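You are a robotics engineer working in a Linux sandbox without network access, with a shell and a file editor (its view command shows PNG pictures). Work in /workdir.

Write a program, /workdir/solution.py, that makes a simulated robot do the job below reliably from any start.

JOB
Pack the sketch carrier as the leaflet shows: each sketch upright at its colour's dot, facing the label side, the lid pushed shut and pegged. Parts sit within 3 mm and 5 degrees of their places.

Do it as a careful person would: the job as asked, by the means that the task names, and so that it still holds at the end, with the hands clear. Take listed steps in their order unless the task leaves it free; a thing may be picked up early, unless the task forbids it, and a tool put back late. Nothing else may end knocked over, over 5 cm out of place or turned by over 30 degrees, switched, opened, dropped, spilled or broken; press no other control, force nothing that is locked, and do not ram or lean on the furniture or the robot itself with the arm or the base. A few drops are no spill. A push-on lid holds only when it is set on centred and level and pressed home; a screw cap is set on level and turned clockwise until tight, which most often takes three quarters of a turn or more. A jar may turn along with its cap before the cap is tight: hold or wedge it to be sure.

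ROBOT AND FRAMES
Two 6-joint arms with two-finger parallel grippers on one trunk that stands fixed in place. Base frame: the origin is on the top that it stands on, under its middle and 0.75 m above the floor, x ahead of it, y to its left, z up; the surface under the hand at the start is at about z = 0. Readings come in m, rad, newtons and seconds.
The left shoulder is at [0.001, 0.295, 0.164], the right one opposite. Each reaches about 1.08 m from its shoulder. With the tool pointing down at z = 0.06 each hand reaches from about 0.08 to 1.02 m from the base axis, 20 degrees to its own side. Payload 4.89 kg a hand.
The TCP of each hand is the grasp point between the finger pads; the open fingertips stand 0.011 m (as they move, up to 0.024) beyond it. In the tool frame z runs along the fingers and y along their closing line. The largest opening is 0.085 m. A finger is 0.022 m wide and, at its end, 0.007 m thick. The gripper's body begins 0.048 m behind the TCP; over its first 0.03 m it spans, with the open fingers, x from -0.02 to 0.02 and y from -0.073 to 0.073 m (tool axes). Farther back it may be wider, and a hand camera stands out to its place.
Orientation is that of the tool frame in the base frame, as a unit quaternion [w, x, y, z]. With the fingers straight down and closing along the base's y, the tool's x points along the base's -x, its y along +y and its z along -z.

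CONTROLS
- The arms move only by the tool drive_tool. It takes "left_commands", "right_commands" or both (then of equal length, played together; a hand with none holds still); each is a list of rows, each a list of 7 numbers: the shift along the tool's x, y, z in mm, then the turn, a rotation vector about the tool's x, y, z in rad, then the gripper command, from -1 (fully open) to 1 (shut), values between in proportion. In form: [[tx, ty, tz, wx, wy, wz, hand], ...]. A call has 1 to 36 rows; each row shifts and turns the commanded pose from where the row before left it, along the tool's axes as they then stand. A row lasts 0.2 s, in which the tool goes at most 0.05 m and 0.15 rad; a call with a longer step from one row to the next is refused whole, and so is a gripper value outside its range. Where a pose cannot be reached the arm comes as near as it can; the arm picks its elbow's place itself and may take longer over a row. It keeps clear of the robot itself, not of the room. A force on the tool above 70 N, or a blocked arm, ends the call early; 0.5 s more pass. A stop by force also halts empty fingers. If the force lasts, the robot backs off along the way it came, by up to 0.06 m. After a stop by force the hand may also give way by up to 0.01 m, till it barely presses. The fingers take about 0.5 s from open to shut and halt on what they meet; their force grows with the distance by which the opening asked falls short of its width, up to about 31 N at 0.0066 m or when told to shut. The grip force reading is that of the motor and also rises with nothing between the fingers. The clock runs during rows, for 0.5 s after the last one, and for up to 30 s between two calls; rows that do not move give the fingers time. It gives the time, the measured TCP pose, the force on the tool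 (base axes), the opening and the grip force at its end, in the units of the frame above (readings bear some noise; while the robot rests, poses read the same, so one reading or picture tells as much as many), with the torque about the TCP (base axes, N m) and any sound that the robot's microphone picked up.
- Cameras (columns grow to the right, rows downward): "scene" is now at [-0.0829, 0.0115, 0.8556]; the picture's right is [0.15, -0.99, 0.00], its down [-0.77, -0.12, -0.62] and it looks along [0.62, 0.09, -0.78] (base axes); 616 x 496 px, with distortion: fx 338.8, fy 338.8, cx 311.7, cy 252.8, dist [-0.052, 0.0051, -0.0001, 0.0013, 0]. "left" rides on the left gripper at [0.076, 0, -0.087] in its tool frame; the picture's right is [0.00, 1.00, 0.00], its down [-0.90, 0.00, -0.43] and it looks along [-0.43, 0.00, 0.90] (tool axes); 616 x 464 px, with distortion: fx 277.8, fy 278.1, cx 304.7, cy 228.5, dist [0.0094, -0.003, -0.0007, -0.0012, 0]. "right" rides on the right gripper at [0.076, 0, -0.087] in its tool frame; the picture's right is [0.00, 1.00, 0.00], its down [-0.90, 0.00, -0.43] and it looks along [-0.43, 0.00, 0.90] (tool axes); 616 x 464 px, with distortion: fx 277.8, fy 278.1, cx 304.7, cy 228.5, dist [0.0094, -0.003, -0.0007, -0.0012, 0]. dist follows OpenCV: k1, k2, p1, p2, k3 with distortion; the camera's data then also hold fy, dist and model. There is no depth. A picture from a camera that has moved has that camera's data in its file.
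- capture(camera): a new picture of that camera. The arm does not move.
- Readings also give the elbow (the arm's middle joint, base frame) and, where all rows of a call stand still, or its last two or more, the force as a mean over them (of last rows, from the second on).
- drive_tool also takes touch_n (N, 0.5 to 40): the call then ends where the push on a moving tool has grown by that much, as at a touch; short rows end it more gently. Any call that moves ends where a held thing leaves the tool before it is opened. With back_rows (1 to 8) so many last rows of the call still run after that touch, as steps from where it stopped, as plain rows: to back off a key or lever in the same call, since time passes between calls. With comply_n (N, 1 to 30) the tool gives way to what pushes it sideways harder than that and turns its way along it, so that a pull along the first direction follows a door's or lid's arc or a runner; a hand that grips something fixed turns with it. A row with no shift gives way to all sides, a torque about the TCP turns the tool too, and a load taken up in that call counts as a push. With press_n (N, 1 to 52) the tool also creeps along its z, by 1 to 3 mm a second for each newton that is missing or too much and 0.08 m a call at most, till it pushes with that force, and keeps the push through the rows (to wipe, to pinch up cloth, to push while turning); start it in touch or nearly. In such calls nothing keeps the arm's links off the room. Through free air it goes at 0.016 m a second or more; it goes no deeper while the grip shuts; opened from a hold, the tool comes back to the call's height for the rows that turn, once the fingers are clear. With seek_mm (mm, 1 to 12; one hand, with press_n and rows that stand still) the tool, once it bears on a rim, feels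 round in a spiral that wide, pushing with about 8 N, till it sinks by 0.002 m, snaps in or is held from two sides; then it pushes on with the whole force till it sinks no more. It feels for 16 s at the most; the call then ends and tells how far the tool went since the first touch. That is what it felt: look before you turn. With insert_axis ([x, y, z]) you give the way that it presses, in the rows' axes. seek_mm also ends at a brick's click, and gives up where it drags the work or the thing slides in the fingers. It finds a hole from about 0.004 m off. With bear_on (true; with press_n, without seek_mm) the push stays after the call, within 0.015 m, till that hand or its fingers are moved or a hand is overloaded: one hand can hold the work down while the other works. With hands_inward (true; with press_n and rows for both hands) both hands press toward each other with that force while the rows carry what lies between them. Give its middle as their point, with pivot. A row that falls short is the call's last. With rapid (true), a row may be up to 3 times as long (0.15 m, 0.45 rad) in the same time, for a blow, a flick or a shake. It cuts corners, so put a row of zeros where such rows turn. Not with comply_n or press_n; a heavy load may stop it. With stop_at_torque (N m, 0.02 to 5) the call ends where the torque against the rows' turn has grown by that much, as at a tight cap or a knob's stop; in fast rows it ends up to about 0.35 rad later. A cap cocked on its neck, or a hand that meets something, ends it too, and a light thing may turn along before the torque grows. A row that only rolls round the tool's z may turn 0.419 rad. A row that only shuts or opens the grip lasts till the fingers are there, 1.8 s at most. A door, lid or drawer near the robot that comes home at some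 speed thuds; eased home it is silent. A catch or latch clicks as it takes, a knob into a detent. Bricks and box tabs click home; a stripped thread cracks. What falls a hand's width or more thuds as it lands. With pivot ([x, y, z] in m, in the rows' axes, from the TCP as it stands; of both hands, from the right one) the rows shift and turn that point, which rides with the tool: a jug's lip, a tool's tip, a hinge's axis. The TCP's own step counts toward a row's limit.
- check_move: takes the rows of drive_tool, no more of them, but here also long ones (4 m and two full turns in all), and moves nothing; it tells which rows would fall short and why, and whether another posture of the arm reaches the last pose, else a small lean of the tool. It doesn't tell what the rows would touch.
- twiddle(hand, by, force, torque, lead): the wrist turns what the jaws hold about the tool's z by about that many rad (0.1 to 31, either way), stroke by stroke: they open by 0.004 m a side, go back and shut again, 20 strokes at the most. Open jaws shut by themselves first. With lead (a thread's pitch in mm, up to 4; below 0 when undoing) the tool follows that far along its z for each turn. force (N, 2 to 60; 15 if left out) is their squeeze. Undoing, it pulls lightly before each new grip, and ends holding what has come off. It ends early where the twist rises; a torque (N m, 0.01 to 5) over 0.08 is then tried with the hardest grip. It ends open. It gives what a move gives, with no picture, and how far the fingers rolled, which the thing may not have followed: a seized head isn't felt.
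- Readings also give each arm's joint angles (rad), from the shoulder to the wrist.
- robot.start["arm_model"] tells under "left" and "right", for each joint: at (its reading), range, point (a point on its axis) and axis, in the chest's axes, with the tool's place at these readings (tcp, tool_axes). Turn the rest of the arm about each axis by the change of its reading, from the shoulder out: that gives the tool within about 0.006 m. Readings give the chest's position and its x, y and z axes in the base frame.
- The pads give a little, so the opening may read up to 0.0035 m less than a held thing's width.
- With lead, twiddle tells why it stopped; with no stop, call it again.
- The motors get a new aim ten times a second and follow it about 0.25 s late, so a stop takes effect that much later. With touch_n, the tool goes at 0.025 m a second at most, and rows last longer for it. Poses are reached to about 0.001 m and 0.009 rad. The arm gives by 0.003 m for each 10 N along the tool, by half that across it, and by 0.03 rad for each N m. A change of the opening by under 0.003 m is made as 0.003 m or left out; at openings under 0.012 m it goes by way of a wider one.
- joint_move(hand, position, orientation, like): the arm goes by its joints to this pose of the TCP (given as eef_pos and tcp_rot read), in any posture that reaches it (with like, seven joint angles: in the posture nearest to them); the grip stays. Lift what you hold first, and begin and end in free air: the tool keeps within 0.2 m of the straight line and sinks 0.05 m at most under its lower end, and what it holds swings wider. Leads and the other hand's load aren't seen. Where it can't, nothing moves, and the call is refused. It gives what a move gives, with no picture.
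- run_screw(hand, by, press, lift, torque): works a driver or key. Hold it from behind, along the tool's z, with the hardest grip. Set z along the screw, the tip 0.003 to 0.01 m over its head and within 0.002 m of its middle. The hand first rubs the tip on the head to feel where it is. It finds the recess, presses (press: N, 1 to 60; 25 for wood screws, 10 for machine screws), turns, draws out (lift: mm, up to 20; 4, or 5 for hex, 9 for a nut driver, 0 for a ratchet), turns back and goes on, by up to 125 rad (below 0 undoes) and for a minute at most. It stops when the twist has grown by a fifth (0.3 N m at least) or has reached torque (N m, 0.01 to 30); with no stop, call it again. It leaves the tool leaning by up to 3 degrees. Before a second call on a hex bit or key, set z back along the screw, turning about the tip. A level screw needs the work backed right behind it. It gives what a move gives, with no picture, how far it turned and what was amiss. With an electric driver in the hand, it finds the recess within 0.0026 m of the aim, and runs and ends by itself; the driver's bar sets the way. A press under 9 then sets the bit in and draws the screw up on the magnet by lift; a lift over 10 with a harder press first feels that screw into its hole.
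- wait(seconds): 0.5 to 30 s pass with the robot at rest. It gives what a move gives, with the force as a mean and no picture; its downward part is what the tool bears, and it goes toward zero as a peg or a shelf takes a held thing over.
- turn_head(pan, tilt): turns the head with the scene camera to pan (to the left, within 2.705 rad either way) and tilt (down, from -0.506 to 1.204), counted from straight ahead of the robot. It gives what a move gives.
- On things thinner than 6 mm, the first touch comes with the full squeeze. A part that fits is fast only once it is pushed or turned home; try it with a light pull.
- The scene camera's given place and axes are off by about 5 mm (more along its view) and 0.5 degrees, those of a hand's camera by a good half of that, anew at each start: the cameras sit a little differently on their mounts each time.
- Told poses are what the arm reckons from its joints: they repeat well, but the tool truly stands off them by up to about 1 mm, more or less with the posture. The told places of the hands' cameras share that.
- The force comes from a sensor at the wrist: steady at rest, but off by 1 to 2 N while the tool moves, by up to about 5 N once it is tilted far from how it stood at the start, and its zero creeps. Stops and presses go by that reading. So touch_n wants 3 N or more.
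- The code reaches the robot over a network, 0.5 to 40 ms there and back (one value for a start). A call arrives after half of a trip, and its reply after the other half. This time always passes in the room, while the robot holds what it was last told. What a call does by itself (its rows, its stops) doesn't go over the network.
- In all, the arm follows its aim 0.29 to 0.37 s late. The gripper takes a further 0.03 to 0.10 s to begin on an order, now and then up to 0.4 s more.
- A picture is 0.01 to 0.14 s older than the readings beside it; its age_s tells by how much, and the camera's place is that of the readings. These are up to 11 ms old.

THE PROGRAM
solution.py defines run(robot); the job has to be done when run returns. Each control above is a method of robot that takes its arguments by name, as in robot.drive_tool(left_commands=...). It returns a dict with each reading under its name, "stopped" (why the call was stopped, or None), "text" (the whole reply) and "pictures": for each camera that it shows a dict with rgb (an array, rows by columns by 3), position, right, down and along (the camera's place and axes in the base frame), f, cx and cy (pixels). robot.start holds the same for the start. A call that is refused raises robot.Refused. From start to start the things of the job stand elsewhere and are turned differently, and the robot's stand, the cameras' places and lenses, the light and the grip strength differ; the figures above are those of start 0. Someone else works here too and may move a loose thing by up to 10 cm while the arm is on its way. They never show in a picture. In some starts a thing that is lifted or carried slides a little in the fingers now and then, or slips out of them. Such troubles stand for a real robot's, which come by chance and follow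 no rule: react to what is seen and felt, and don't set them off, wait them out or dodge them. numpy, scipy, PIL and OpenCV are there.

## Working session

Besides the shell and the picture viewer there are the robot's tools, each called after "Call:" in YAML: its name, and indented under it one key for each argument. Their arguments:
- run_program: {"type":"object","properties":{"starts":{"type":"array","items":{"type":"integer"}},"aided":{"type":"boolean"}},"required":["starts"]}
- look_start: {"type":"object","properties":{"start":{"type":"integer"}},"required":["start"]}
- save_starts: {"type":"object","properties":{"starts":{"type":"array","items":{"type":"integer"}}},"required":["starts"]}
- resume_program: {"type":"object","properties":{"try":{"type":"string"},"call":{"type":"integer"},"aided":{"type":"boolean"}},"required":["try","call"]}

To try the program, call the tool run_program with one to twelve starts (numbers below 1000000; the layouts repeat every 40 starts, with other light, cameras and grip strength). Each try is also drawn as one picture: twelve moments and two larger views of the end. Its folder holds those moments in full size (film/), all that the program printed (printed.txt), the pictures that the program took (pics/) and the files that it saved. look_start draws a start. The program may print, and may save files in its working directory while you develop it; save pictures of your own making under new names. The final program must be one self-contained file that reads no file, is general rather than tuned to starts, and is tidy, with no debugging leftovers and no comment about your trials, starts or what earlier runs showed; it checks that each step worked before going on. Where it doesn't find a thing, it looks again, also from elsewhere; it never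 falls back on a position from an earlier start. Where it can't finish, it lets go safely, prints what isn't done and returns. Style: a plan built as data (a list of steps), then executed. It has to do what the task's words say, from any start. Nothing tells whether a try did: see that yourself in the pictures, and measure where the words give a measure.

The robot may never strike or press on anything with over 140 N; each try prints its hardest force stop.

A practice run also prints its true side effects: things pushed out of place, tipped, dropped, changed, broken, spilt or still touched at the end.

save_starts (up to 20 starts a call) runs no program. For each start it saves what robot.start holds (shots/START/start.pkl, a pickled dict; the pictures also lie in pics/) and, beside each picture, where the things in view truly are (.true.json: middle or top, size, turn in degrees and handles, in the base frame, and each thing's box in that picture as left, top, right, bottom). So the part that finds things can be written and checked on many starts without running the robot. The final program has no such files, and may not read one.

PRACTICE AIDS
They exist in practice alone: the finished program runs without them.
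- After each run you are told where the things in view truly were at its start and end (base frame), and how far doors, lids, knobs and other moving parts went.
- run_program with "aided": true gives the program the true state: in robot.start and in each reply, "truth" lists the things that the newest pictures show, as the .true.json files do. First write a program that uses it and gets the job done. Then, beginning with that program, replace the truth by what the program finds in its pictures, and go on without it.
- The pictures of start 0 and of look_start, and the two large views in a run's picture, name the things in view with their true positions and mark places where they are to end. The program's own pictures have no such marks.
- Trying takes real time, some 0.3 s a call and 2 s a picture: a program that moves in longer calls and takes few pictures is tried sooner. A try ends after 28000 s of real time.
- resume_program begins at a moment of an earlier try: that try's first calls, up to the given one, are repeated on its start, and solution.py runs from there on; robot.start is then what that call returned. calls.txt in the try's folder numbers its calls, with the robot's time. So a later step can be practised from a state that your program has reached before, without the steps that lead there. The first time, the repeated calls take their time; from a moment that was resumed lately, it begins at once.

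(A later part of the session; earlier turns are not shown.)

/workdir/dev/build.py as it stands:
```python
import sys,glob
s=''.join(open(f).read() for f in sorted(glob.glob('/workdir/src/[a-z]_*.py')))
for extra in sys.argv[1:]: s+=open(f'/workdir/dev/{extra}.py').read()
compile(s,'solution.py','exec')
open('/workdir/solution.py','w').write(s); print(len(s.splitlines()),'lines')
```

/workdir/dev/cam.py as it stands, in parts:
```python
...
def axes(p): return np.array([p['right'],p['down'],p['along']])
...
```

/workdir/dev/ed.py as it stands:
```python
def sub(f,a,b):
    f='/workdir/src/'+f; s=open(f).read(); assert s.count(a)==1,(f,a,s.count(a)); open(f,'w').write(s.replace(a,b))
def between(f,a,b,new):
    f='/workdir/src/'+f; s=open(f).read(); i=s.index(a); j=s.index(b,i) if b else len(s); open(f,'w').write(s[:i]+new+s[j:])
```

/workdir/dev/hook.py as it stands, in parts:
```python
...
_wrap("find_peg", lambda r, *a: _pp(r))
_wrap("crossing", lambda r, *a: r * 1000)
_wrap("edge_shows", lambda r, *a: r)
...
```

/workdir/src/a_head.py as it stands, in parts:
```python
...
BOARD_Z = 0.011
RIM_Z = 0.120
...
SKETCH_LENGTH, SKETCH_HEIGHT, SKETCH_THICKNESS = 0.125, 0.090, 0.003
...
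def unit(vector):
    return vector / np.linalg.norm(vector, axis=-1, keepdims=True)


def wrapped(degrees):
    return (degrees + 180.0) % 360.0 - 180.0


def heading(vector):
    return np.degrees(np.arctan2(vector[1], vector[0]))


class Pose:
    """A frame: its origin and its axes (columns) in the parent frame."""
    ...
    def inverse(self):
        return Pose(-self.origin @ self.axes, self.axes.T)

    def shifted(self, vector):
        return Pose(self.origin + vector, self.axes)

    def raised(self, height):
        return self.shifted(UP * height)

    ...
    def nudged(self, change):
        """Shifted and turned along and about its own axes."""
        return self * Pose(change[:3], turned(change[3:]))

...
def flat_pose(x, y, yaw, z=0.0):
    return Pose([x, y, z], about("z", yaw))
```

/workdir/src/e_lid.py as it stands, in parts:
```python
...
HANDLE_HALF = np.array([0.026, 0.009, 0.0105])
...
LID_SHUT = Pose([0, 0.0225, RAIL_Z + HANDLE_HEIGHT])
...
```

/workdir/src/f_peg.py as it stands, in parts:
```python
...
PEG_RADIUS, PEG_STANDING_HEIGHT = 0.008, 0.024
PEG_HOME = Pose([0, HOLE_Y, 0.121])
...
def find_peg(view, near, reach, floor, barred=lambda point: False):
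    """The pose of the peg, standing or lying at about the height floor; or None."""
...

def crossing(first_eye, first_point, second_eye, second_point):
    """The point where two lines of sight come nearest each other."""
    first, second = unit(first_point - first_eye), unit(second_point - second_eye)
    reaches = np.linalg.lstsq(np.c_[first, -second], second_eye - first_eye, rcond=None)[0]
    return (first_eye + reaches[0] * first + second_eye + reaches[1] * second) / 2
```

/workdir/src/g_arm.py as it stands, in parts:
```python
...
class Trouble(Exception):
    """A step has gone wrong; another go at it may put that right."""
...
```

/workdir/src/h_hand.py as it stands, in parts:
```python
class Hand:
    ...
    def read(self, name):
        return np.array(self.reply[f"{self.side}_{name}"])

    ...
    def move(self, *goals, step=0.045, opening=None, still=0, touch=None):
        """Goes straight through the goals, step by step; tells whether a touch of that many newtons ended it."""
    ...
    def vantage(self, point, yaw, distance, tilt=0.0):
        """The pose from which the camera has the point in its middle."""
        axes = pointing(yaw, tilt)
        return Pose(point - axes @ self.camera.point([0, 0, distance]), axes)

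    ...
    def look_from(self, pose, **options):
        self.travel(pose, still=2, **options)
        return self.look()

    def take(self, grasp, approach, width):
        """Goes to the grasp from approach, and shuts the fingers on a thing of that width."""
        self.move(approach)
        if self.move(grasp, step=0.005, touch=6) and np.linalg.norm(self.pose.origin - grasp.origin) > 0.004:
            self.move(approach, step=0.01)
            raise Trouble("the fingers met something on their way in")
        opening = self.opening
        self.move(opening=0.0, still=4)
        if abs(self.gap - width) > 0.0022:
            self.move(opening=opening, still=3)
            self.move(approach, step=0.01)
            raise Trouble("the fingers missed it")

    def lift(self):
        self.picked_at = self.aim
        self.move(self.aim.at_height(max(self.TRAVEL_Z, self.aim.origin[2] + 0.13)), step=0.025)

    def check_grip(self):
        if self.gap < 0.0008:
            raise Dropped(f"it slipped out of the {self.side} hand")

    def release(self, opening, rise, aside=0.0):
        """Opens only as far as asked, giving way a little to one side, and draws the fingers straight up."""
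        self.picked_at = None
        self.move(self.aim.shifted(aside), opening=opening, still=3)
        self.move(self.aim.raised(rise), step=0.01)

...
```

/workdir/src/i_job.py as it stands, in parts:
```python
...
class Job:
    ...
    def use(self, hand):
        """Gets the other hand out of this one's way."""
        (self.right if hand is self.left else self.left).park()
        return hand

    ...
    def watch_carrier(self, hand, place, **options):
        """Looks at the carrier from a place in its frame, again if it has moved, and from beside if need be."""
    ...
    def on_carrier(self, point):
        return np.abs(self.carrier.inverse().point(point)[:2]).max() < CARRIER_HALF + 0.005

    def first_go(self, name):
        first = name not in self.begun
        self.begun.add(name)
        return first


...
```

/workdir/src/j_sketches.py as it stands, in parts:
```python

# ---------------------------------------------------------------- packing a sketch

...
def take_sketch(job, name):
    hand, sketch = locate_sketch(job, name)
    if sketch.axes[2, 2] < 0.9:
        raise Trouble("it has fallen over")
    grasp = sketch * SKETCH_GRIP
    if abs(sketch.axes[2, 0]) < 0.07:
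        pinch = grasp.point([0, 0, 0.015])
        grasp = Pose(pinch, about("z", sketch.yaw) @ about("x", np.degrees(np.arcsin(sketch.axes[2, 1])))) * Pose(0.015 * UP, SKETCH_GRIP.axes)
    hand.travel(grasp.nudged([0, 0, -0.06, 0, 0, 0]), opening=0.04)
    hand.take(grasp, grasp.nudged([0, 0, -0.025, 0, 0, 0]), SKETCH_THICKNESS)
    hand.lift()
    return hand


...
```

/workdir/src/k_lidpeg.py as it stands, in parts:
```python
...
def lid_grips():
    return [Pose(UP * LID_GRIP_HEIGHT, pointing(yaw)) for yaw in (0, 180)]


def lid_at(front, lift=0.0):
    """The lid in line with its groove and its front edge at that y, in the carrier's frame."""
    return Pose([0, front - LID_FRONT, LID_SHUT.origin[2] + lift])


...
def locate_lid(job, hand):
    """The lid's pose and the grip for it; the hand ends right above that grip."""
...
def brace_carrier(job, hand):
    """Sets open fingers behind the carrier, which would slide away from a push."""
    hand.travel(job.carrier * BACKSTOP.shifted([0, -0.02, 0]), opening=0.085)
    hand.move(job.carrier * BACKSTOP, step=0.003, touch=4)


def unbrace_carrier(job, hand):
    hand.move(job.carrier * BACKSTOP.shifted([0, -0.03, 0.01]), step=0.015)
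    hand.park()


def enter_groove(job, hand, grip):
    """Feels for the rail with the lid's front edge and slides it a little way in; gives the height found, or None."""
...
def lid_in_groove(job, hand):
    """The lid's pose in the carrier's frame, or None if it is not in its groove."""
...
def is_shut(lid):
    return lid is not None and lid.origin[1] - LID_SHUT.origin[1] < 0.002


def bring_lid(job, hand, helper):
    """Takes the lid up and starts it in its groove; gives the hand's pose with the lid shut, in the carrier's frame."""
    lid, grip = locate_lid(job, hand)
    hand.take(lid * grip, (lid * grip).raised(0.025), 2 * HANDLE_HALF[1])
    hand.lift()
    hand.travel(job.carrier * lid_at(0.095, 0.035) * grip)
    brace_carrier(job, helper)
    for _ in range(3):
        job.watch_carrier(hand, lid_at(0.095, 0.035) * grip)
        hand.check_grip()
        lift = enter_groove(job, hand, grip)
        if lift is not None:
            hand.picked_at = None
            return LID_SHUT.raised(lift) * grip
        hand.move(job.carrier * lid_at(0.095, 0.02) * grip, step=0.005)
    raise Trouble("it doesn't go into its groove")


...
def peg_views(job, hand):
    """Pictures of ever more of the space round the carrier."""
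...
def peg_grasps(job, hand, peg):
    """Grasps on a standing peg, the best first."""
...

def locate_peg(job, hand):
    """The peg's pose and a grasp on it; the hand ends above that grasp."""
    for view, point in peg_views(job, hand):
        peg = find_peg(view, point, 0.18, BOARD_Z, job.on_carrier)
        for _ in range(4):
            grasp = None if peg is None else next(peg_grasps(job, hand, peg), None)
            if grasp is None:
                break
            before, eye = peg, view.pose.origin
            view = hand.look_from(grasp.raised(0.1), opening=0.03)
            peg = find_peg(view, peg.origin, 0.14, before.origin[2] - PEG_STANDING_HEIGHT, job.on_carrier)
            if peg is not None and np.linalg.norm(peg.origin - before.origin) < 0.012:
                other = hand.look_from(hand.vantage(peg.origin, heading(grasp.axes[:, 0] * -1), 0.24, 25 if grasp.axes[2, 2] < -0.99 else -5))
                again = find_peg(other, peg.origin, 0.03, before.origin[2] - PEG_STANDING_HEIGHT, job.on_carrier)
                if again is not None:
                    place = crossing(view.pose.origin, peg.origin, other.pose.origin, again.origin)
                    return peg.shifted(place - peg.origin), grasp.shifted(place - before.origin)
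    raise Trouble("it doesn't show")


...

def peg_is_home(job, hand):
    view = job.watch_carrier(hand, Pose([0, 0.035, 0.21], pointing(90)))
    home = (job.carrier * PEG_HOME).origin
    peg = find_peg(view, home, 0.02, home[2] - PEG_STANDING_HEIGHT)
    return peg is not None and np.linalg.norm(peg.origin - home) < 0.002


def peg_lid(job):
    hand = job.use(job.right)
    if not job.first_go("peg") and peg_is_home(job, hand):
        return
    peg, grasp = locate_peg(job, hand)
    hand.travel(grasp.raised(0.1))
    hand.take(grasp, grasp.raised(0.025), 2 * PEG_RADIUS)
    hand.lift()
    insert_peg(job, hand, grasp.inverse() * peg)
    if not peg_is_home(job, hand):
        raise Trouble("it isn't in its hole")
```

```bash
cd /workdir; python3 - <<'E'
exec(open('dev/ed.py').read())
k='k_lidpeg.py'
between(k,"def bring_lid(","# ------",'''def slide_lid_in(job, hand, helper):
    """Takes the lid up and slides it into its groove, almost to the end."""
    lid, grip = locate_lid(job, hand)
    hand.take(lid * grip, (lid * grip).raised(0.025), 2 * HANDLE_HALF[1])
    hand.lift()
    hand.travel(job.carrier * lid_at(0.095, 0.035) * grip)
    brace_carrier(job, helper)
    for _ in range(3):
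        job.watch_carrier(hand, lid_at(0.095, 0.035) * grip)
        hand.check_grip()
        lift = enter_groove(job, hand, grip)
        if lift is not None:
            hand.picked_at = None
            hand.move(job.carrier * LID_SHUT.shifted([0, 0.008, lift]) * grip, step=0.005, touch=14)
            return hand.move(opening=0.04, still=3)
        hand.move(job.carrier * lid_at(0.095, 0.02) * grip, step=0.005)
    raise Trouble("it doesn't go into its groove")


def push_lid_home(job, hand):
    """Pushes the handle with one of the open fingers that stand round it, till the lid stops."""
    toward_rail = job.carrier.axes[:, 1]
    travel = (hand.aim.origin - (job.carrier * LID_SHUT).origin) @ toward_rail + 0.011
    if not hand.move(hand.aim.shifted(-toward_rail * (travel - 0.003)), step=0.005, touch=14):
        hand.move(hand.aim.shifted(-toward_rail * 0.015), step=0.002, touch=12)
    hand.move(hand.aim.shifted(toward_rail * 0.006), hand.aim.shifted(toward_rail * 0.006).raised(0.03), step=0.01)


def shut_lid(job):
    hand, helper = job.left, job.right
    lid = None if job.first_go("lid") else lid_in_groove(job, job.use(hand))
    if is_shut(lid):
        return
    if lid is None:
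        slide_lid_in(job, hand, helper)
    else:
        brace_carrier(job, helper)
        hand.reach_for(job.carrier * lid * lid_grips()[0])
    push_lid_home(job, hand)
    unbrace_carrier(job, helper)
    if not is_shut(lid_in_groove(job, hand)):
        raise Trouble("it isn't shut")


''')
sub(k,"hand.take(lid * grip, (lid * grip).raised(0.025), 2 * HANDLE_HALF[1])","hand.take(lid * grip, 2 * HANDLE_HALF[1])")
between('h_hand.py',"    def take(","    def lift(",'''    def reach_for(self, grasp):
        """Brings the open fingers down round a thing, gently over the last stretch; gives the pose that this began at."""
        approach = grasp.nudged([0, 0, -0.025, 0, 0, 0])
        self.move(approach)
        if self.move(grasp, step=0.005, touch=6) and np.linalg.norm(self.pose.origin - grasp.origin) > 0.004:
            self.move(approach, step=0.01)
            raise Trouble("the fingers met something on their way in")
        return approach

    def take(self, grasp, width):
        """Shuts the fingers on a thing of that width."""
        approach, opening = self.reach_for(grasp), self.opening
        self.move(opening=0.0, still=4)
        if abs(self.gap - width) > 0.0022:
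            self.move(opening=opening, still=3)
            self.move(approach, step=0.01)
            raise Trouble("the fingers missed it")

''')
sub('j_sketches.py',"hand.take(grasp, grasp.nudged([0, 0, -0.025, 0, 0, 0]), SKETCH_THICKNESS)","hand.take(grasp, SKETCH_THICKNESS)")
between('f_peg.py',"def crossing(",None,'''def crossing(first_eye, first_point, second_eye, second_point):
    """The point where two lines of sight come nearest each other, and how near that is."""
    first, second = unit(first_point - first_eye), unit(second_point - second_eye)
    reaches = np.linalg.lstsq(np.c_[first, -second], second_eye - first_eye, rcond=None)[0]
    a, b = first_eye + reaches[0] * first, second_eye + reaches[1] * second
    return (a + b) / 2, np.linalg.norm(a - b)


''')
between(k,"def locate_peg(","def peg_is_home(",'''def sight_peg(job, hand, peg, floor):
    """The peg's pose and the height that it rests on, from two close looks across each other; or None."""
    sightings = []
    for yaw in job.carrier.yaw + np.array([90, 0, 165, -90, 135, 45, -45]):
        pose = hand.vantage(peg.origin, yaw, 0.26)
        line = np.linspace(peg.origin, (pose * hand.camera).origin, 20)
        blocked = any(job.on_carrier(point) and point[2] < RIM_Z + 0.02 for point in line)
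        if blocked or any(not 70 < abs(wrapped(yaw - earlier)) < 140 for earlier, _, _ in sightings) or not hand.reaches(pose):
            continue
        view = hand.look_from(pose, opening=0.03)
        seen = find_peg(view, peg.origin, 0.14, floor, job.on_carrier)
        if seen is None:
            continue
        peg = seen
        for _, eye, earlier in sightings:
            place, apart = crossing(eye, earlier.origin, view.pose.origin, peg.origin)
            if apart < 0.002 and abs(place[2] - peg.origin[2]) < 0.025:
                return Pose(place, peg.axes), floor + place[2] - peg.origin[2]
        sightings = [(yaw, view.pose.origin, peg)]
    return None, floor


def locate_peg(job, hand):
    """The peg's pose and a grasp on it; the hand ends above that grasp."""
    for view, point in peg_views(job, hand):
        peg, floor = find_peg(view, point, 0.18, BOARD_Z, job.on_carrier), BOARD_Z
        for _ in range(3):
            peg, floor = (None, floor) if peg is None else sight_peg(job, hand, peg, floor)
            grasp = None if peg is None else next(peg_grasps(job, hand, peg), None)
            if grasp is None:
                break
            seen = find_peg(hand.look_from(grasp.raised(0.1), opening=0.03), peg.origin, 0.14, floor, job.on_carrier)
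            if seen is None or np.linalg.norm(seen.origin - peg.origin) < 0.003:
                return peg, grasp
            peg = seen
    raise Trouble("it doesn't show")


def insert_peg(job, hand, held):
    """Lowers the peg till it goes into the hole."""
    home = PEG_HOME * flat_pose(0, 0, 90 - heading(-held.inverse().axes[:, 0])) * held.inverse()
    job.watch_carrier(hand, home.shifted([0, -0.03, 0.055]))
    tries = [radius * np.array([np.sin(angle), -np.cos(angle), 0]) for radius, count in [(0, 1), (0.0017, 6), (0.0033, 10)]
             for angle in np.linspace(0, 2 * np.pi, count, endpoint=False)]
    for offset in tries:
        hand.check_grip()
        goal = job.carrier * home.shifted(offset)
        hand.move(goal.raised(0.03), step=0.015, still=1)
        hand.move(goal.raised(-0.003), step=0.002, touch=9)
        if hand.pose.origin[2] < goal.origin[2] + 0.0125:
            return hand.release(0.03, 0.03)
        hand.move(goal.raised(0.03), step=0.01)
    raise Trouble("it doesn't go into its hole")


''')
sub(k,'''    hand.travel(grasp.raised(0.1))
    hand.take(grasp, grasp.raised(0.025), 2 * PEG_RADIUS)''','''    hand.take(grasp, 2 * PEG_RADIUS)''')
s=open('dev/hook.py').read()
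s=s.replace('''lambda r, *a: r * 1000)''','''lambda r, *a: f"{r[0]*1000} {r[1]*1000:.1f}")''')
open('dev/hook.py','w').write(s)
E
python3 dev/build.py hook
```

```text
1404 lines
```

Call:
run_program:
  starts: [1,2,4,6,7,9,10,11,12,13,14,15]
  aided: true

```text
start 1: the program ran to its end; ended at 294 s after 180 calls; force stops 0; side effects: none; picture: runs/015_start1/film.png
truly, at the start (base frame, m): pink sea sketch middle [0.611, -0.17, 0.056], turned 90.0 degrees; yellow sea sketch middle [0.501, 0.405, 0.056], turned 90.0 degrees; blue sea sketch middle [0.501, -0.17, 0.056], turned 90.0 degrees; green sea sketch middle [0.611, 0.405, 0.056], turned 90.0 degrees; orange sea sketch middle [0.721, -0.17, 0.056], turned 90.0 degrees; purple sea sketch middle [0.721, 0.405, 0.056], turned 90.0 degrees; sliding lid middle [0.657, 0.242, 0.023], turned 12.0 degrees; locking peg middle [0.662, -0.047, 0.027], turned -44.0 degrees; sketch carrier middle [0.565, 0.056, 0.065], turned 90.0 degrees; sketch carrier leaflet middle [0.319, 0.184, 0.133], turned 91.0 degrees; sketch carrier work board middle [0.6, 0.1, 0.015], turned 90.0 degrees
truly, at the end (base frame, m): pink sea sketch middle [0.625, 0.05, 0.062], turned 92.0 degrees; yellow sea sketch middle [0.605, 0.05, 0.062], turned 92.0 degrees; blue sea sketch middle [0.586, 0.048, 0.062], turned 92.0 degrees; green sea sketch middle [0.565, 0.048, 0.062], turned 92.0 degrees; orange sea sketch middle [0.546, 0.046, 0.062], turned 92.0 degrees; purple sea sketch middle [0.581, 0.234, 0.016], turned 97.0 degrees; sliding lid middle [0.657, 0.242, 0.023], turned 12.0 degrees; sketch carrier leaflet middle [0.319, 0.184, 0.133], turned 91.0 degrees
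pack the purple sketch: it slipped out of the left hand
pack the purple sketch: it has fallen over
pack the purple sketch: it has fallen over
pack the purple sketch: it has fallen over
Not done: pack the purple sketch; slide the lid shut; peg the lid; take the hands away

start 2: the program ran to its end; ended at 343 s after 205 calls; force stops 0; side effects: none; picture: runs/015_start2/film.png
truly, at the start (base frame, m): pink sea sketch middle [0.511, -0.22, 0.056], turned 90.0 degrees; yellow sea sketch middle [0.401, 0.355, 0.056], turned 90.0 degrees; blue sea sketch middle [0.401, -0.22, 0.056], turned 90.0 degrees; green sea sketch middle [0.511, 0.355, 0.056], turned 90.0 degrees; orange sea sketch middle [0.621, -0.22, 0.056], turned 90.0 degrees; purple sea sketch middle [0.621, 0.355, 0.056], turned 90.0 degrees; sliding lid middle [0.588, 0.186, 0.023], turned 90.0 degrees; locking peg middle [0.589, -0.125, 0.027], turned 112.0 degrees; sketch carrier middle [0.465, 0.006, 0.065], turned 90.0 degrees; sketch carrier work board middle [0.5, 0.05, 0.015], turned 90.0 degrees; sketch carrier leaflet middle [0.189, 0.066, 0.133], turned 84.0 degrees
truly, at the end (base frame, m): pink sea sketch middle [0.522, -0.004, 0.062], turned 92.0 degrees; yellow sea sketch middle [0.502, -0.006, 0.062], turned 92.0 degrees; blue sea sketch middle [0.482, -0.006, 0.062], turned 92.0 degrees; green sea sketch middle [0.462, -0.006, 0.062], turned 92.0 degrees; orange sea sketch middle [0.442, -0.008, 0.062], turned 92.0 degrees; purple sea sketch middle [0.422, -0.007, 0.062], turned 92.0 degrees; sliding lid middle [0.472, 0.004, 0.122], turned 92.0 degrees; locking peg middle [0.47, 0.067, 0.113], turned 109.0 degrees; sketch carrier leaflet middle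 [0.189, 0.066, 0.133], turned 84.0 degrees
The carrier is packed, shut and pegged.

start 4: the program ran to its end; ended at 371 s after 205 calls; force stops 0; side effects: none; picture: runs/015_start4/film.png
truly, at the start (base frame, m): pink sea sketch middle [0.561, -0.22, 0.056], turned 90.0 degrees; yellow sea sketch middle [0.451, 0.355, 0.056], turned 90.0 degrees; blue sea sketch middle [0.451, -0.22, 0.056], turned 90.0 degrees; green sea sketch middle [0.561, 0.355, 0.056], turned 90.0 degrees; orange sea sketch middle [0.671, -0.22, 0.056], turned 90.0 degrees; purple sea sketch middle [0.671, 0.355, 0.056], turned 90.0 degrees; sliding lid middle [0.638, 0.186, 0.023], turned 90.0 degrees; locking peg middle [0.621, -0.153, 0.027], turned 161.0 degrees; sketch carrier middle [0.515, 0.006, 0.065], turned 90.0 degrees; sketch carrier work board middle [0.55, 0.05, 0.015], turned 90.0 degrees
truly, at the end (base frame, m): pink sea sketch middle [0.575, -0.005, 0.062], turned 93.0 degrees; yellow sea sketch middle [0.555, -0.007, 0.062], turned 93.0 degrees; blue sea sketch middle [0.535, -0.007, 0.062], turned 92.0 degrees; green sea sketch middle [0.515, -0.009, 0.062], turned 92.0 degrees; orange sea sketch middle [0.495, -0.01, 0.062], turned 92.0 degrees; purple sea sketch middle [0.475, -0.01, 0.062], turned 93.0 degrees; sliding lid middle [0.525, 0.002, 0.122], turned 92.0 degrees; locking peg middle [0.522, 0.065, 0.113], turned 161.0 degrees; sketch carrier leaflet middle [0.226, -0.047, 0.133], turned 84.0 degrees
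The carrier is packed, shut and pegged.

start 6: the program ran to its end; ended at 430 s after 243 calls; force stops 0; side effects: none; picture: runs/015_start6/film.png
truly, at the start (base frame, m): pink sea sketch middle [0.561, -0.22, 0.056], turned 90.0 degrees; yellow sea sketch middle [0.451, 0.355, 0.056], turned 90.0 degrees; blue sea sketch middle [0.451, -0.22, 0.056], turned 90.0 degrees; green sea sketch middle [0.561, 0.355, 0.056], turned 90.0 degrees; orange sea sketch middle [0.671, -0.22, 0.056], turned 90.0 degrees; purple sea sketch middle [0.671, 0.355, 0.056], turned 90.0 degrees; sliding lid middle [0.673, 0.2, 0.023], turned 2.0 degrees; locking peg middle [0.618, -0.034, 0.027], turned -103.0 degrees; sketch carrier middle [0.515, 0.006, 0.065], turned 90.0 degrees; sketch carrier work board middle [0.55, 0.05, 0.015], turned 90.0 degrees; sketch carrier leaflet middle [0.216, 0.048, 0.133], turned 85.0 degrees
truly, at the end (base frame, m): pink sea sketch middle [0.574, -0.005, 0.062], turned 92.0 degrees; yellow sea sketch middle [0.554, -0.006, 0.062], turned 92.0 degrees; blue sea sketch middle [0.534, -0.007, 0.062], turned 92.0 degrees; green sea sketch middle [0.514, -0.008, 0.062], turned 92.0 degrees; orange sea sketch middle [0.494, -0.008, 0.062], turned 92.0 degrees; purple sea sketch middle [0.474, -0.01, 0.062], turned 92.0 degrees; sliding lid middle [0.524, 0.003, 0.122], turned 92.0 degrees; locking peg middle [0.521, 0.065, 0.113], turned -13.0 degrees; sketch carrier leaflet middle [0.216, 0.048, 0.133], turned 85.0 degrees
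peg the lid: the carrier's dots don't show
The carrier is packed, shut and pegged.

start 7: the program ran to its end; ended at 379 s after 218 calls; force stops 0; side effects: none; picture: runs/015_start7/film.png
truly, at the start (base frame, m): pink sea sketch middle [0.511, -0.22, 0.056], turned 90.0 degrees; yellow sea sketch middle [0.401, 0.355, 0.056], turned 90.0 degrees; blue sea sketch middle [0.401, -0.22, 0.056], turned 90.0 degrees; green sea sketch middle [0.511, 0.355, 0.056], turned 90.0 degrees; orange sea sketch middle [0.621, -0.22, 0.056], turned 90.0 degrees; purple sea sketch middle [0.621, 0.355, 0.056], turned 90.0 degrees; sliding lid middle [0.588, 0.186, 0.023], turned 90.0 degrees; locking peg middle [0.634, -0.13, 0.027], turned 83.0 degrees; sketch carrier middle [0.465, 0.006, 0.065], turned 90.0 degrees; sketch carrier work board middle [0.5, 0.05, 0.015], turned 90.0 degrees
truly, at the end (base frame, m): pink sea sketch middle [0.521, -0.008, 0.062], turned 91.0 degrees; yellow sea sketch middle [0.501, -0.009, 0.062], turned 91.0 degrees; blue sea sketch middle [0.48, -0.01, 0.062], turned 91.0 degrees; green sea sketch middle [0.461, -0.009, 0.062], turned 91.0 degrees; orange sea sketch middle [0.44, -0.01, 0.062], turned 91.0 degrees; purple sea sketch middle [0.42, -0.011, 0.062], turned 91.0 degrees; sliding lid middle [0.47, 0.0, 0.122], turned 91.0 degrees; locking peg middle [0.47, 0.064, 0.113], turned 82.0 degrees; sketch carrier leaflet middle [0.196, 0.087, 0.133], turned 86.0 degrees
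slide the lid shut: it slipped out of the left hand
The carrier is packed, shut and pegged.

start 9: the program ran to its end; ended at 364 s after 205 calls; force stops 0; side effects: none; picture: runs/015_start9/film.png
truly, at the start (base frame, m): pink sea sketch middle [0.611, -0.27, 0.056], turned 90.0 degrees; yellow sea sketch middle [0.501, 0.305, 0.056], turned 90.0 degrees; blue sea sketch middle [0.501, -0.27, 0.056], turned 90.0 degrees; green sea sketch middle [0.611, 0.305, 0.056], turned 90.0 degrees; orange sea sketch middle [0.721, -0.27, 0.056], turned 90.0 degrees; purple sea sketch middle [0.721, 0.305, 0.056], turned 90.0 degrees; sliding lid middle [0.688, 0.136, 0.023], turned 90.0 degrees; locking peg middle [0.681, -0.148, 0.027], turned 28.0 degrees; sketch carrier middle [0.565, -0.044, 0.065], turned 90.0 degrees; sketch carrier work board middle [0.6, 0.0, 0.015], turned 90.0 degrees; sketch carrier leaflet middle [0.303, 0.004, 0.133], turned 92.0 degrees
truly, at the end (base frame, m): pink sea sketch middle [0.622, -0.055, 0.062], turned 92.0 degrees; yellow sea sketch middle [0.603, -0.057, 0.062], turned 92.0 degrees; blue sea sketch middle [0.583, -0.057, 0.062], turned 92.0 degrees; green sea sketch middle [0.563, -0.058, 0.062], turned 92.0 degrees; orange sea sketch middle [0.542, -0.059, 0.062], turned 92.0 degrees; purple sea sketch middle [0.523, -0.059, 0.062], turned 92.0 degrees; sliding lid middle [0.572, -0.048, 0.122], turned 92.0 degrees; locking peg middle [0.571, 0.015, 0.113], turned 29.0 degrees
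The carrier is packed, shut and pegged.

start 10: the program ran to its end; ended at 539 s after 311 calls; force stops 0; side effects: none; picture: runs/015_start10/film.png
truly, at the start (base frame, m): pink sea sketch middle [0.611, -0.22, 0.056], turned 90.0 degrees; yellow sea sketch middle [0.501, 0.355, 0.056], turned 90.0 degrees; blue sea sketch middle [0.501, -0.22, 0.056], turned 90.0 degrees; green sea sketch middle [0.611, 0.355, 0.056], turned 90.0 degrees; orange sea sketch middle [0.721, -0.22, 0.056], turned 90.0 degrees; purple sea sketch middle [0.721, 0.355, 0.056], turned 90.0 degrees; sliding lid middle [0.733, 0.111, 0.023], turned -90.0 degrees; locking peg middle [0.705, -0.026, 0.027], turned -162.0 degrees; sketch carrier middle [0.565, 0.006, 0.065], turned 90.0 degrees; sketch carrier work board middle [0.6, 0.05, 0.015], turned 90.0 degrees; sketch carrier leaflet middle [0.289, 0.025, 0.133], turned 92.0 degrees
truly, at the end (base frame, m): pink sea sketch middle [0.62, -0.006, 0.062], turned 91.0 degrees; yellow sea sketch middle [0.6, -0.006, 0.062], turned 91.0 degrees; blue sea sketch middle [0.58, -0.007, 0.062], turned 91.0 degrees; green sea sketch middle [0.561, -0.008, 0.062], turned 91.0 degrees; orange sea sketch middle [0.54, -0.007, 0.062], turned 91.0 degrees; purple sea sketch middle [0.521, -0.008, 0.062], turned 91.0 degrees; sliding lid middle [0.573, 0.002, 0.127], turned 91.0 degrees; locking peg middle [0.706, -0.029, 0.027], turned -167.0 degrees; sketch carrier middle [0.571, -0.001, 0.065], turned 91.0 degrees; sketch carrier work board middle [0.6, 0.05, 0.015], turned 90.0 degrees; sketch carrier leaflet middle [0.289, 0.025, 0.133], turned 92.0 degrees
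pack the yellow sketch: it slipped out of the left hand
peg the lid: the carrier's dots don't show
peg the lid: the carrier's dots don't show
peg the lid: the carrier's dots don't show
peg the lid: the carrier's dots don't show
Not done: peg the lid; take the hands away

start 11: the program ran to its end; ended at 360 s after 205 calls; force stops 0; side effects: none; picture: runs/015_start11/film.png
truly, at the start (base frame, m): pink sea sketch middle [0.561, -0.32, 0.056], turned 90.0 degrees; yellow sea sketch middle [0.451, 0.255, 0.056], turned 90.0 degrees; blue sea sketch middle [0.451, -0.32, 0.056], turned 90.0 degrees; green sea sketch middle [0.561, 0.255, 0.056], turned 90.0 degrees; orange sea sketch middle [0.671, -0.32, 0.056], turned 90.0 degrees; purple sea sketch middle [0.671, 0.255, 0.056], turned 90.0 degrees; sliding lid middle [0.638, 0.086, 0.023], turned 90.0 degrees; locking peg middle [0.729, -0.186, 0.016], turned -134.0 degrees; sketch carrier leaflet middle [0.214, -0.071, 0.133], turned 81.0 degrees; sketch carrier middle [0.515, -0.094, 0.065], turned 90.0 degrees; sketch carrier work board middle [0.55, -0.05, 0.015], turned 90.0 degrees
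truly, at the end (base frame, m): pink sea sketch middle [0.574, -0.104, 0.062], turned 92.0 degrees; yellow sea sketch middle [0.554, -0.106, 0.062], turned 92.0 degrees; blue sea sketch middle [0.534, -0.106, 0.062], turned 92.0 degrees; green sea sketch middle [0.515, -0.106, 0.062], turned 92.0 degrees; orange sea sketch middle [0.494, -0.107, 0.062], turned 92.0 degrees; purple sea sketch middle [0.475, -0.107, 0.062], turned 92.0 degrees; sliding lid middle [0.524, -0.097, 0.122], turned 92.0 degrees; locking peg middle [0.523, -0.034, 0.113], turned -145.0 degrees; sketch carrier leaflet middle [0.239, -0.067, 0.133], turned 86.0 degrees; sketch carrier middle [0.525, -0.1, 0.065], turned 92.0 degrees
The carrier is packed, shut and pegged.

start 12: the program ran to its end; ended at 370 s after 205 calls; force stops 0; side effects: none; picture: runs/015_start12/film.png
truly, at the start (base frame, m): pink sea sketch middle [0.561, -0.22, 0.056], turned 90.0 degrees; yellow sea sketch middle [0.451, 0.355, 0.056], turned 90.0 degrees; blue sea sketch middle [0.451, -0.22, 0.056], turned 90.0 degrees; green sea sketch middle [0.561, 0.355, 0.056], turned 90.0 degrees; orange sea sketch middle [0.671, -0.22, 0.056], turned 90.0 degrees; purple sea sketch middle [0.671, 0.355, 0.056], turned 90.0 degrees; sliding lid middle [0.604, 0.195, 0.023], turned 176.0 degrees; locking peg middle [0.687, -0.084, 0.027], turned 171.0 degrees; sketch carrier middle [0.515, 0.006, 0.065], turned 90.0 degrees; sketch carrier work board middle [0.55, 0.05, 0.015], turned 90.0 degrees; sketch carrier leaflet middle [0.226, 0.073, 0.133], turned 82.0 degrees
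truly, at the end (base frame, m): pink sea sketch middle [0.571, -0.008, 0.062], turned 91.0 degrees; yellow sea sketch middle [0.551, -0.008, 0.062], turned 91.0 degrees; blue sea sketch middle [0.531, -0.008, 0.062], turned 91.0 degrees; green sea sketch middle [0.511, -0.009, 0.062], turned 91.0 degrees; orange sea sketch middle [0.491, -0.008, 0.062], turned 91.0 degrees; purple sea sketch middle [0.471, -0.008, 0.062], turned 91.0 degrees; sliding lid middle [0.521, 0.001, 0.122], turned 91.0 degrees; locking peg middle [0.52, 0.065, 0.113], turned 171.0 degrees; sketch carrier leaflet middle [0.226, 0.073, 0.133], turned 82.0 degrees
The carrier is packed, shut and pegged.

start 13: the program ran to its end; ended at 368 s after 205 calls; force stops 0; side effects: none; picture: runs/015_start13/film.png
truly, at the start (base frame, m): pink sea sketch middle [0.611, -0.17, 0.056], turned 90.0 degrees; yellow sea sketch middle [0.501, 0.405, 0.056], turned 90.0 degrees; blue sea sketch middle [0.501, -0.17, 0.056], turned 90.0 degrees; green sea sketch middle [0.611, 0.405, 0.056], turned 90.0 degrees; orange sea sketch middle [0.721, -0.17, 0.056], turned 90.0 degrees; purple sea sketch middle [0.721, 0.405, 0.056], turned 90.0 degrees; sliding lid middle [0.692, 0.25, 0.023], turned 176.0 degrees; locking peg middle [0.694, -0.076, 0.027], turned -45.0 degrees; sketch carrier middle [0.565, 0.056, 0.065], turned 90.0 degrees; sketch carrier work board middle [0.6, 0.1, 0.015], turned 90.0 degrees; sketch carrier leaflet middle [0.307, -0.025, 0.133], turned 90.0 degrees
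truly, at the end (base frame, m): pink sea sketch middle [0.625, 0.044, 0.062], turned 92.0 degrees; yellow sea sketch middle [0.604, 0.044, 0.062], turned 92.0 degrees; blue sea sketch middle [0.585, 0.043, 0.062], turned 92.0 degrees; green sea sketch middle [0.565, 0.043, 0.062], turned 92.0 degrees; orange sea sketch middle [0.544, 0.041, 0.062], turned 92.0 degrees; purple sea sketch middle [0.525, 0.041, 0.062], turned 92.0 degrees; sliding lid middle [0.575, 0.052, 0.122], turned 92.0 degrees; locking peg middle [0.572, 0.115, 0.113], turned -46.0 degrees; sketch carrier leaflet middle [0.307, -0.025, 0.133], turned 90.0 degrees
The carrier is packed, shut and pegged.

start 14: the program ran to its end; ended at 361 s after 205 calls; force stops 0; side effects: none; picture: runs/015_start14/film.png
truly, at the start (base frame, m): pink sea sketch middle [0.561, -0.22, 0.056], turned 90.0 degrees; yellow sea sketch middle [0.451, 0.355, 0.056], turned 90.0 degrees; blue sea sketch middle [0.451, -0.22, 0.056], turned 90.0 degrees; green sea sketch middle [0.561, 0.355, 0.056], turned 90.0 degrees; orange sea sketch middle [0.671, -0.22, 0.056], turned 90.0 degrees; purple sea sketch middle [0.671, 0.355, 0.056], turned 90.0 degrees; sliding lid middle [0.588, 0.194, 0.023], turned -4.0 degrees; locking peg middle [0.709, -0.101, 0.027], turned -22.0 degrees; sketch carrier middle [0.515, 0.006, 0.065], turned 90.0 degrees; sketch carrier work board middle [0.55, 0.05, 0.015], turned 90.0 degrees; sketch carrier leaflet middle [0.224, 0.086, 0.133], turned 96.0 degrees
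truly, at the end (base frame, m): pink sea sketch middle [0.573, -0.005, 0.062], turned 91.0 degrees; yellow sea sketch middle [0.553, -0.006, 0.062], turned 91.0 degrees; blue sea sketch middle [0.533, -0.006, 0.062], turned 91.0 degrees; green sea sketch middle [0.513, -0.007, 0.062], turned 91.0 degrees; orange sea sketch middle [0.493, -0.007, 0.062], turned 91.0 degrees; purple sea sketch middle [0.474, -0.007, 0.062], turned 91.0 degrees; sliding lid middle [0.524, 0.003, 0.122], turned 91.0 degrees; locking peg middle [0.522, 0.066, 0.113], turned -21.0 degrees; sketch carrier leaflet middle [0.232, 0.089, 0.133], turned 93.0 degrees
The carrier is packed, shut and pegged.

start 15: the program ran to its end; ended at 363 s after 205 calls; force stops 0; side effects: none; picture: runs/015_start15/film.png
truly, at the start (base frame, m): pink sea sketch middle [0.561, -0.22, 0.056], turned 90.0 degrees; yellow sea sketch middle [0.451, 0.355, 0.056], turned 90.0 degrees; blue sea sketch middle [0.451, -0.22, 0.056], turned 90.0 degrees; green sea sketch middle [0.561, 0.355, 0.056], turned 90.0 degrees; orange sea sketch middle [0.671, -0.22, 0.056], turned 90.0 degrees; purple sea sketch middle [0.671, 0.355, 0.056], turned 90.0 degrees; sliding lid middle [0.638, 0.186, 0.023], turned 90.0 degrees; locking peg middle [0.726, -0.107, 0.016], turned 166.0 degrees; sketch carrier middle [0.515, 0.006, 0.065], turned 90.0 degrees; sketch carrier work board middle [0.55, 0.05, 0.015], turned 90.0 degrees; sketch carrier leaflet middle [0.224, 0.03, 0.133], turned 81.0 degrees
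truly, at the end (base frame, m): pink sea sketch middle [0.569, -0.006, 0.062], turned 91.0 degrees; yellow sea sketch middle [0.549, -0.006, 0.062], turned 91.0 degrees; blue sea sketch middle [0.529, -0.007, 0.062], turned 91.0 degrees; green sea sketch middle [0.51, -0.006, 0.062], turned 91.0 degrees; orange sea sketch middle [0.489, -0.008, 0.062], turned 91.0 degrees; purple sea sketch middle [0.469, -0.007, 0.062], turned 91.0 degrees; sliding lid middle [0.52, 0.002, 0.122], turned 91.0 degrees; locking peg middle [0.518, 0.066, 0.113], turned 166.0 degrees; sketch carrier leaflet middle [0.224, 0.03, 0.133], turned 81.0 degrees
The carrier is packed, shut and pegged.
```

```bash
cd /workdir; sed -n '/===== slide/,$p' runs/015_start10/log.txt | cut -c1-210 | sed 's/TRUTH pink.*purple/TRUTH .. purple/' | head -64
```

```text
===== slide the lid shut
      find_lid [734.6  90.6  35. ] y-179.9 t0.0,0.0
 293.9 l shut_lid/slide_lid_in/locate_lid [734.6  90.6 160. ] e[ 0.4  0.1 -0.2] r[-0.1 -0.  -0.2] F[ 0.1 -0.4  0.2] gap40.0  
   PIC 42 left slide_lid_in/locate_lid/look TRUTH 
      find_lid [733.4  89.9  35. ] y179.8 t0.0,0.0
 295.6 l slide_lid_in/take/reach_for [733.4  89.9  65. ] e[ 0.1 -0.2  0.1] r[-0.1  0.   0.1] F[ 0.1 -0.4  0. ] gap40.0  
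 297.5 l slide_lid_in/take/reach_for [733.4  89.9  40. ] e[-0.1 -0.2  0.3] r[-0.1  0.1 -0.2] F[ 0.6 -0.4  0.6] gap40.0  
 299.2 l shut_lid/slide_lid_in/take [733.4  89.9  40. ] e[-0.1 -0.1  0.3] r[ 0.   0.1 -0.2] F[ 0.  -0.1  0.5] gap17.9  
 301.5 l shut_lid/slide_lid_in/lift [733.4  89.9 240. ] e[-0.1 -0.1  0.3] r[-0.1  0.1 -0.3] F[ 0.2 -0.7 -1.1] gap17.9  
 307.8 l carry_out/shut_lid/slide_lid_in [567.3 192.7 174.5] e[-0.6  0.2 -0.3] r[-0.1 -0.1 -0.2] F[-0.2  0.  -1. ] gap17.9  
 311.9 r shut_lid/slide_lid_in/brace_carrier [ 575.1 -108.7   85. ] e[-0.1  0.5 -0.5] r[0.3 0.3 0.1] F[2.1 1.8 1.3] gap85.1  
 314.0 r shut_lid/slide_lid_in/brace_carrier [574.6 -88.7  85. ] e[ 0.   0.2 -0.4] r[ 0.2  0.2 -0. ] F[1.7 2.1 0.6] gap85.1  
 315.3 l shut_lid/slide_lid_in/watch_carrier [567.3 192.7 174.5] e[-0.2  0.2 -0.3] r[-0.1 -0.1 -0.3] F[-0.3 -0.2 -0.9] gap17.9  
   PIC 43 left slide_lid_in/watch_carrier/look TRUTH lid [569. 174. 157.] y91.0 t0
      fit_carrier 6 [572.8   4.3   0. ] y1.6 t0.0,0.0
 316.5 l shut_lid/slide_lid_in/enter_groove [568.4 163.3 153.5] e[ 0.4  0.  -0.4] r[-0.1 -0.1 -0.4] F[-0.3  0.  -1.2] gap17.9  
 318.5 l shut_lid/slide_lid_in/enter_groove [568.4 163.3 133.5] e[ 0.7 -0.3 14. ] r[ 0.  -0.1  0.1] F[-0.1  0.1 -1.2] gap17.9 TOUCH 
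 319.6 l shut_lid/slide_lid_in/enter_groove [568.4 163.3 147.5] e[ 0.5 -0.3  0.1] r[-0.1 -0.1  0.1] F[-0.1 -0.1 -1.4] gap17.9  
 321.6 l shut_lid/slide_lid_in/enter_groove [569.2 136.8 147.5] e[-0.5 14.1 -0.3] r[ 0.1 -0.3  0.2] F[ 0.2  0.2 -0.8] gap17.9 TOUCH 
 323.5 l shut_lid/slide_lid_in/enter_groove [568.4 163.3 148.2] e[-0.   0.2  0. ] r[ 0.1  0.2 -0.3] F[ 0.2 -0.6 -1.2] gap17.9  
 326.0 l shut_lid/slide_lid_in/enter_groove [569.2 136.8 148.2] e[-0.4  1.4 -0.2] r[ 0.1  0.1 -0.3] F[ 1.4  0.7 -0.7] gap17.9  
 330.9 l carry_out/shut_lid/slide_lid_in [572.   34.8 148.2] e[-0.9  0.4  0.1] r[ 0.2  0.1 -0.2] F[ 2.3  1.3 -1.4] gap17.9  
 332.4 l carry_out/shut_lid/slide_lid_in [572.   34.8 148.2] e[-1.1  0.1  0. ] r[-0.4  0.6 -0.2] F[0.2 0.1 0.1] gap40.3  
 333.9 l carry_out/shut_lid/push_lid_home [572.4  18.8 148.2] e[-1.2  0.2  0.6] r[-0.4  0.6 -0.2] F[0.2 0.9 0.3] gap40.3  
 336.2 l carry_out/shut_lid/push_lid_home [572.9   3.8 148.2] e[-0.5  6.3  0.1] r[ 0.3  0.5 -0.2] F[0.  2.1 0.3] gap40.6 TOUCH 
 337.7 l carry_out/shut_lid/push_lid_home [572.2  16.1 178.3] e[-0.8 -0.1 -0.3] r[-0.2 -0.   0. ] F[-0.3 -0.3 -0.1] gap40.3  
 339.0 r carry_out/shut_lid/unbrace_carrier [ 576.3 -119.6   95. ] e[-0.4 -3.6 -0.2] r[ 0.1  0.3 -0.2] F[1.8 2.3 1.1] gap85.1  
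 342.7 r shut_lid/unbrace_carrier/park [ 360. -340.  380.] e[ 0.6 -1.3  0.5] r[ 0.1  0.2 -0. ] F[ 0.8 -0.1  1. ] gap85.1  
 344.6 l shut_lid/lid_in_groove/watch_carrier [571.7  44.3 230. ] e[-0.4  0.6  0.7] r[-0.3 -0.1 -0.1] F[ 0.2 -0.6  0.4] gap40.3  
   PIC 44 left lid_in_groove/watch_carrier/look TRUTH pink [620.  -6.  62.] y91.0 t0; yellow [600.  -6.  62.] y91.0 t0; blue [580.  -7.  62.] y91.0 t0; green [561.  -8.  62.] y91.0 t0; orange [540.  -7.  62.] y
      fit_carrier 6 [570.5  -1.4   0. ] y1.4 t0.0,0.0
      find_lid_in_groove [  3.5  21.8 134.5] y-0.5 t0.0,0.0
===== peg the lid
 349.0 l peg_lid/use/park [360. 340. 380.] e[ 0.6  0.9 -2.3] r[-0.2 -0.  -0. ] F[ 0.3 -0.7  0.1] gap40.3  
 356.5 r peg_lid/locate_peg/peg_views [ 700.1 -156.5  222.9] e[ 0.4 -1.  -0.8] r[0.  0.3 0. ] F[0.1 0.  1.5] gap30.1  
   PIC 45 right locate_peg/peg_views/look TRUTH 
      find_peg [704.1 -27.1  35. ] y0.0 t0.0,0.0
 359.2 r peg_lid/locate_peg/sight_peg [704.7 -62.2 183.6] e[-0.1 -0.5  0. ] r[-0.   0.2 -0.3] F[-0.3 -0.1  1. ] gap30.1  
   PIC 46 right locate_peg/sight_peg/look TRUTH 
      find_peg [704.6 -27.1  35. ] y0.0 t0.0,0.0
 363.9 r peg_lid/locate_peg/sight_peg [669.5 -27.7 183.6] e[ 0.3 -0.4 -0.3] r[-0.1 -0.  -0.1] F[-0.2  0.   1.7] gap30.1  
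   PIC 47 right locate_peg/sight_peg/look TRUTH 
      find_peg [704.9 -27.5  35. ] y0.0 t0.0,0.0
      crossing [704.6 -27.5  35.7] 0.1
 366.4 r carry_out/peg_lid/locate_peg [708.2 -27.4 152.9] e[-0.2 -0.4 -0.5] r[ 0.   0.1 -0.1] F[ 0.2 -0.8  0.8] gap30.1  
   PIC 48 right peg_lid/locate_peg/look TRUTH 
      find_peg [705.  -27.9  35.7] y0.0 t0.0,0.0
 367.8 r peg_lid/take/reach_for [713.4 -27.3  77.3] e[ 0.1  0.1 -0. ] r[ 0.   0.2 -0.1] F[1.2 0.1 0.4] gap30.1  
 369.5 r peg_lid/take/reach_for [708.2 -27.4  52.9] e[ 0.6 -0.1  0.1] r[ 0.   0.1 -0.1] F[ 1.5 -0.5  1.7] gap30.1  
 371.2 r carry_out/peg_lid/take [708.2 -27.4  52.9] e[ 0.6 -0.   0. ] r[ 0.   0.1 -0.1] F[ 1.  -0.2  0.6] gap16.0  
 373.5 r carry_out/peg_lid/lift [708.2 -27.4 240. ] e[ 0.  -0.   0.6] r[ 0.   0.1 -0.1] F[0.8 0.  0.2] gap16.0  
 377.8 r peg_lid/insert_peg/watch_carrier [569.5  37.8 193.1] e[-0.1 -0.2 -0.4] r[0.1 0.1 0.1] F[-0.3 -1.1  0.3] gap16.0  
   PIC 49 right insert_peg/watch_carrier/look TRUTH peg [569.  35. 167.] y-72.0 t0
      fit_carrier 0 None
 379.4 r peg_lid/insert_peg/watch_carrier [569.5  37.8 193.1] e[-0.1 -0.2 -0.4] r[-0.   0.2  0. ] F[-0.5 -1.1  0.2] gap16.0  
   PIC 50 right insert_peg/watch_carrier/look TRUTH 
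      fit_carrier 0 None
 380.9 r peg_lid/insert_peg/watch_carrier [584.5  38.1 208.1] e[-0.  -0.5 -0.3] r[-0.   0.2  0. ] F[-0.1 -1.2 -0.4] gap16.0  
   PIC 51 right insert_peg/watch_carrier/look TRUTH peg [584.  35. 182.] y-72.0 t0
      fit_carrier 0 None
 382.9 r peg_lid/insert_peg/watch_carrier [554.5  37.4 208.1] e[-0.2 -0.2  0.5] r[0.1 0.1 0.1] F[-0.4 -0.9  0.4] gap16.0  
   PIC 52 right insert_peg/watch_carrier/look TRUTH peg [554.  35. 182.] y-72.0 t0
      fit_carrier 0 None
 385.0 r peg_lid/insert_peg/watch_carrier [599.5  38.5 223.1] e[ 0.2  0.1 -0.2] r[ 0.1 -0.1 -0. ] F[-0.2 -1.  -0.4] gap16.0  
```

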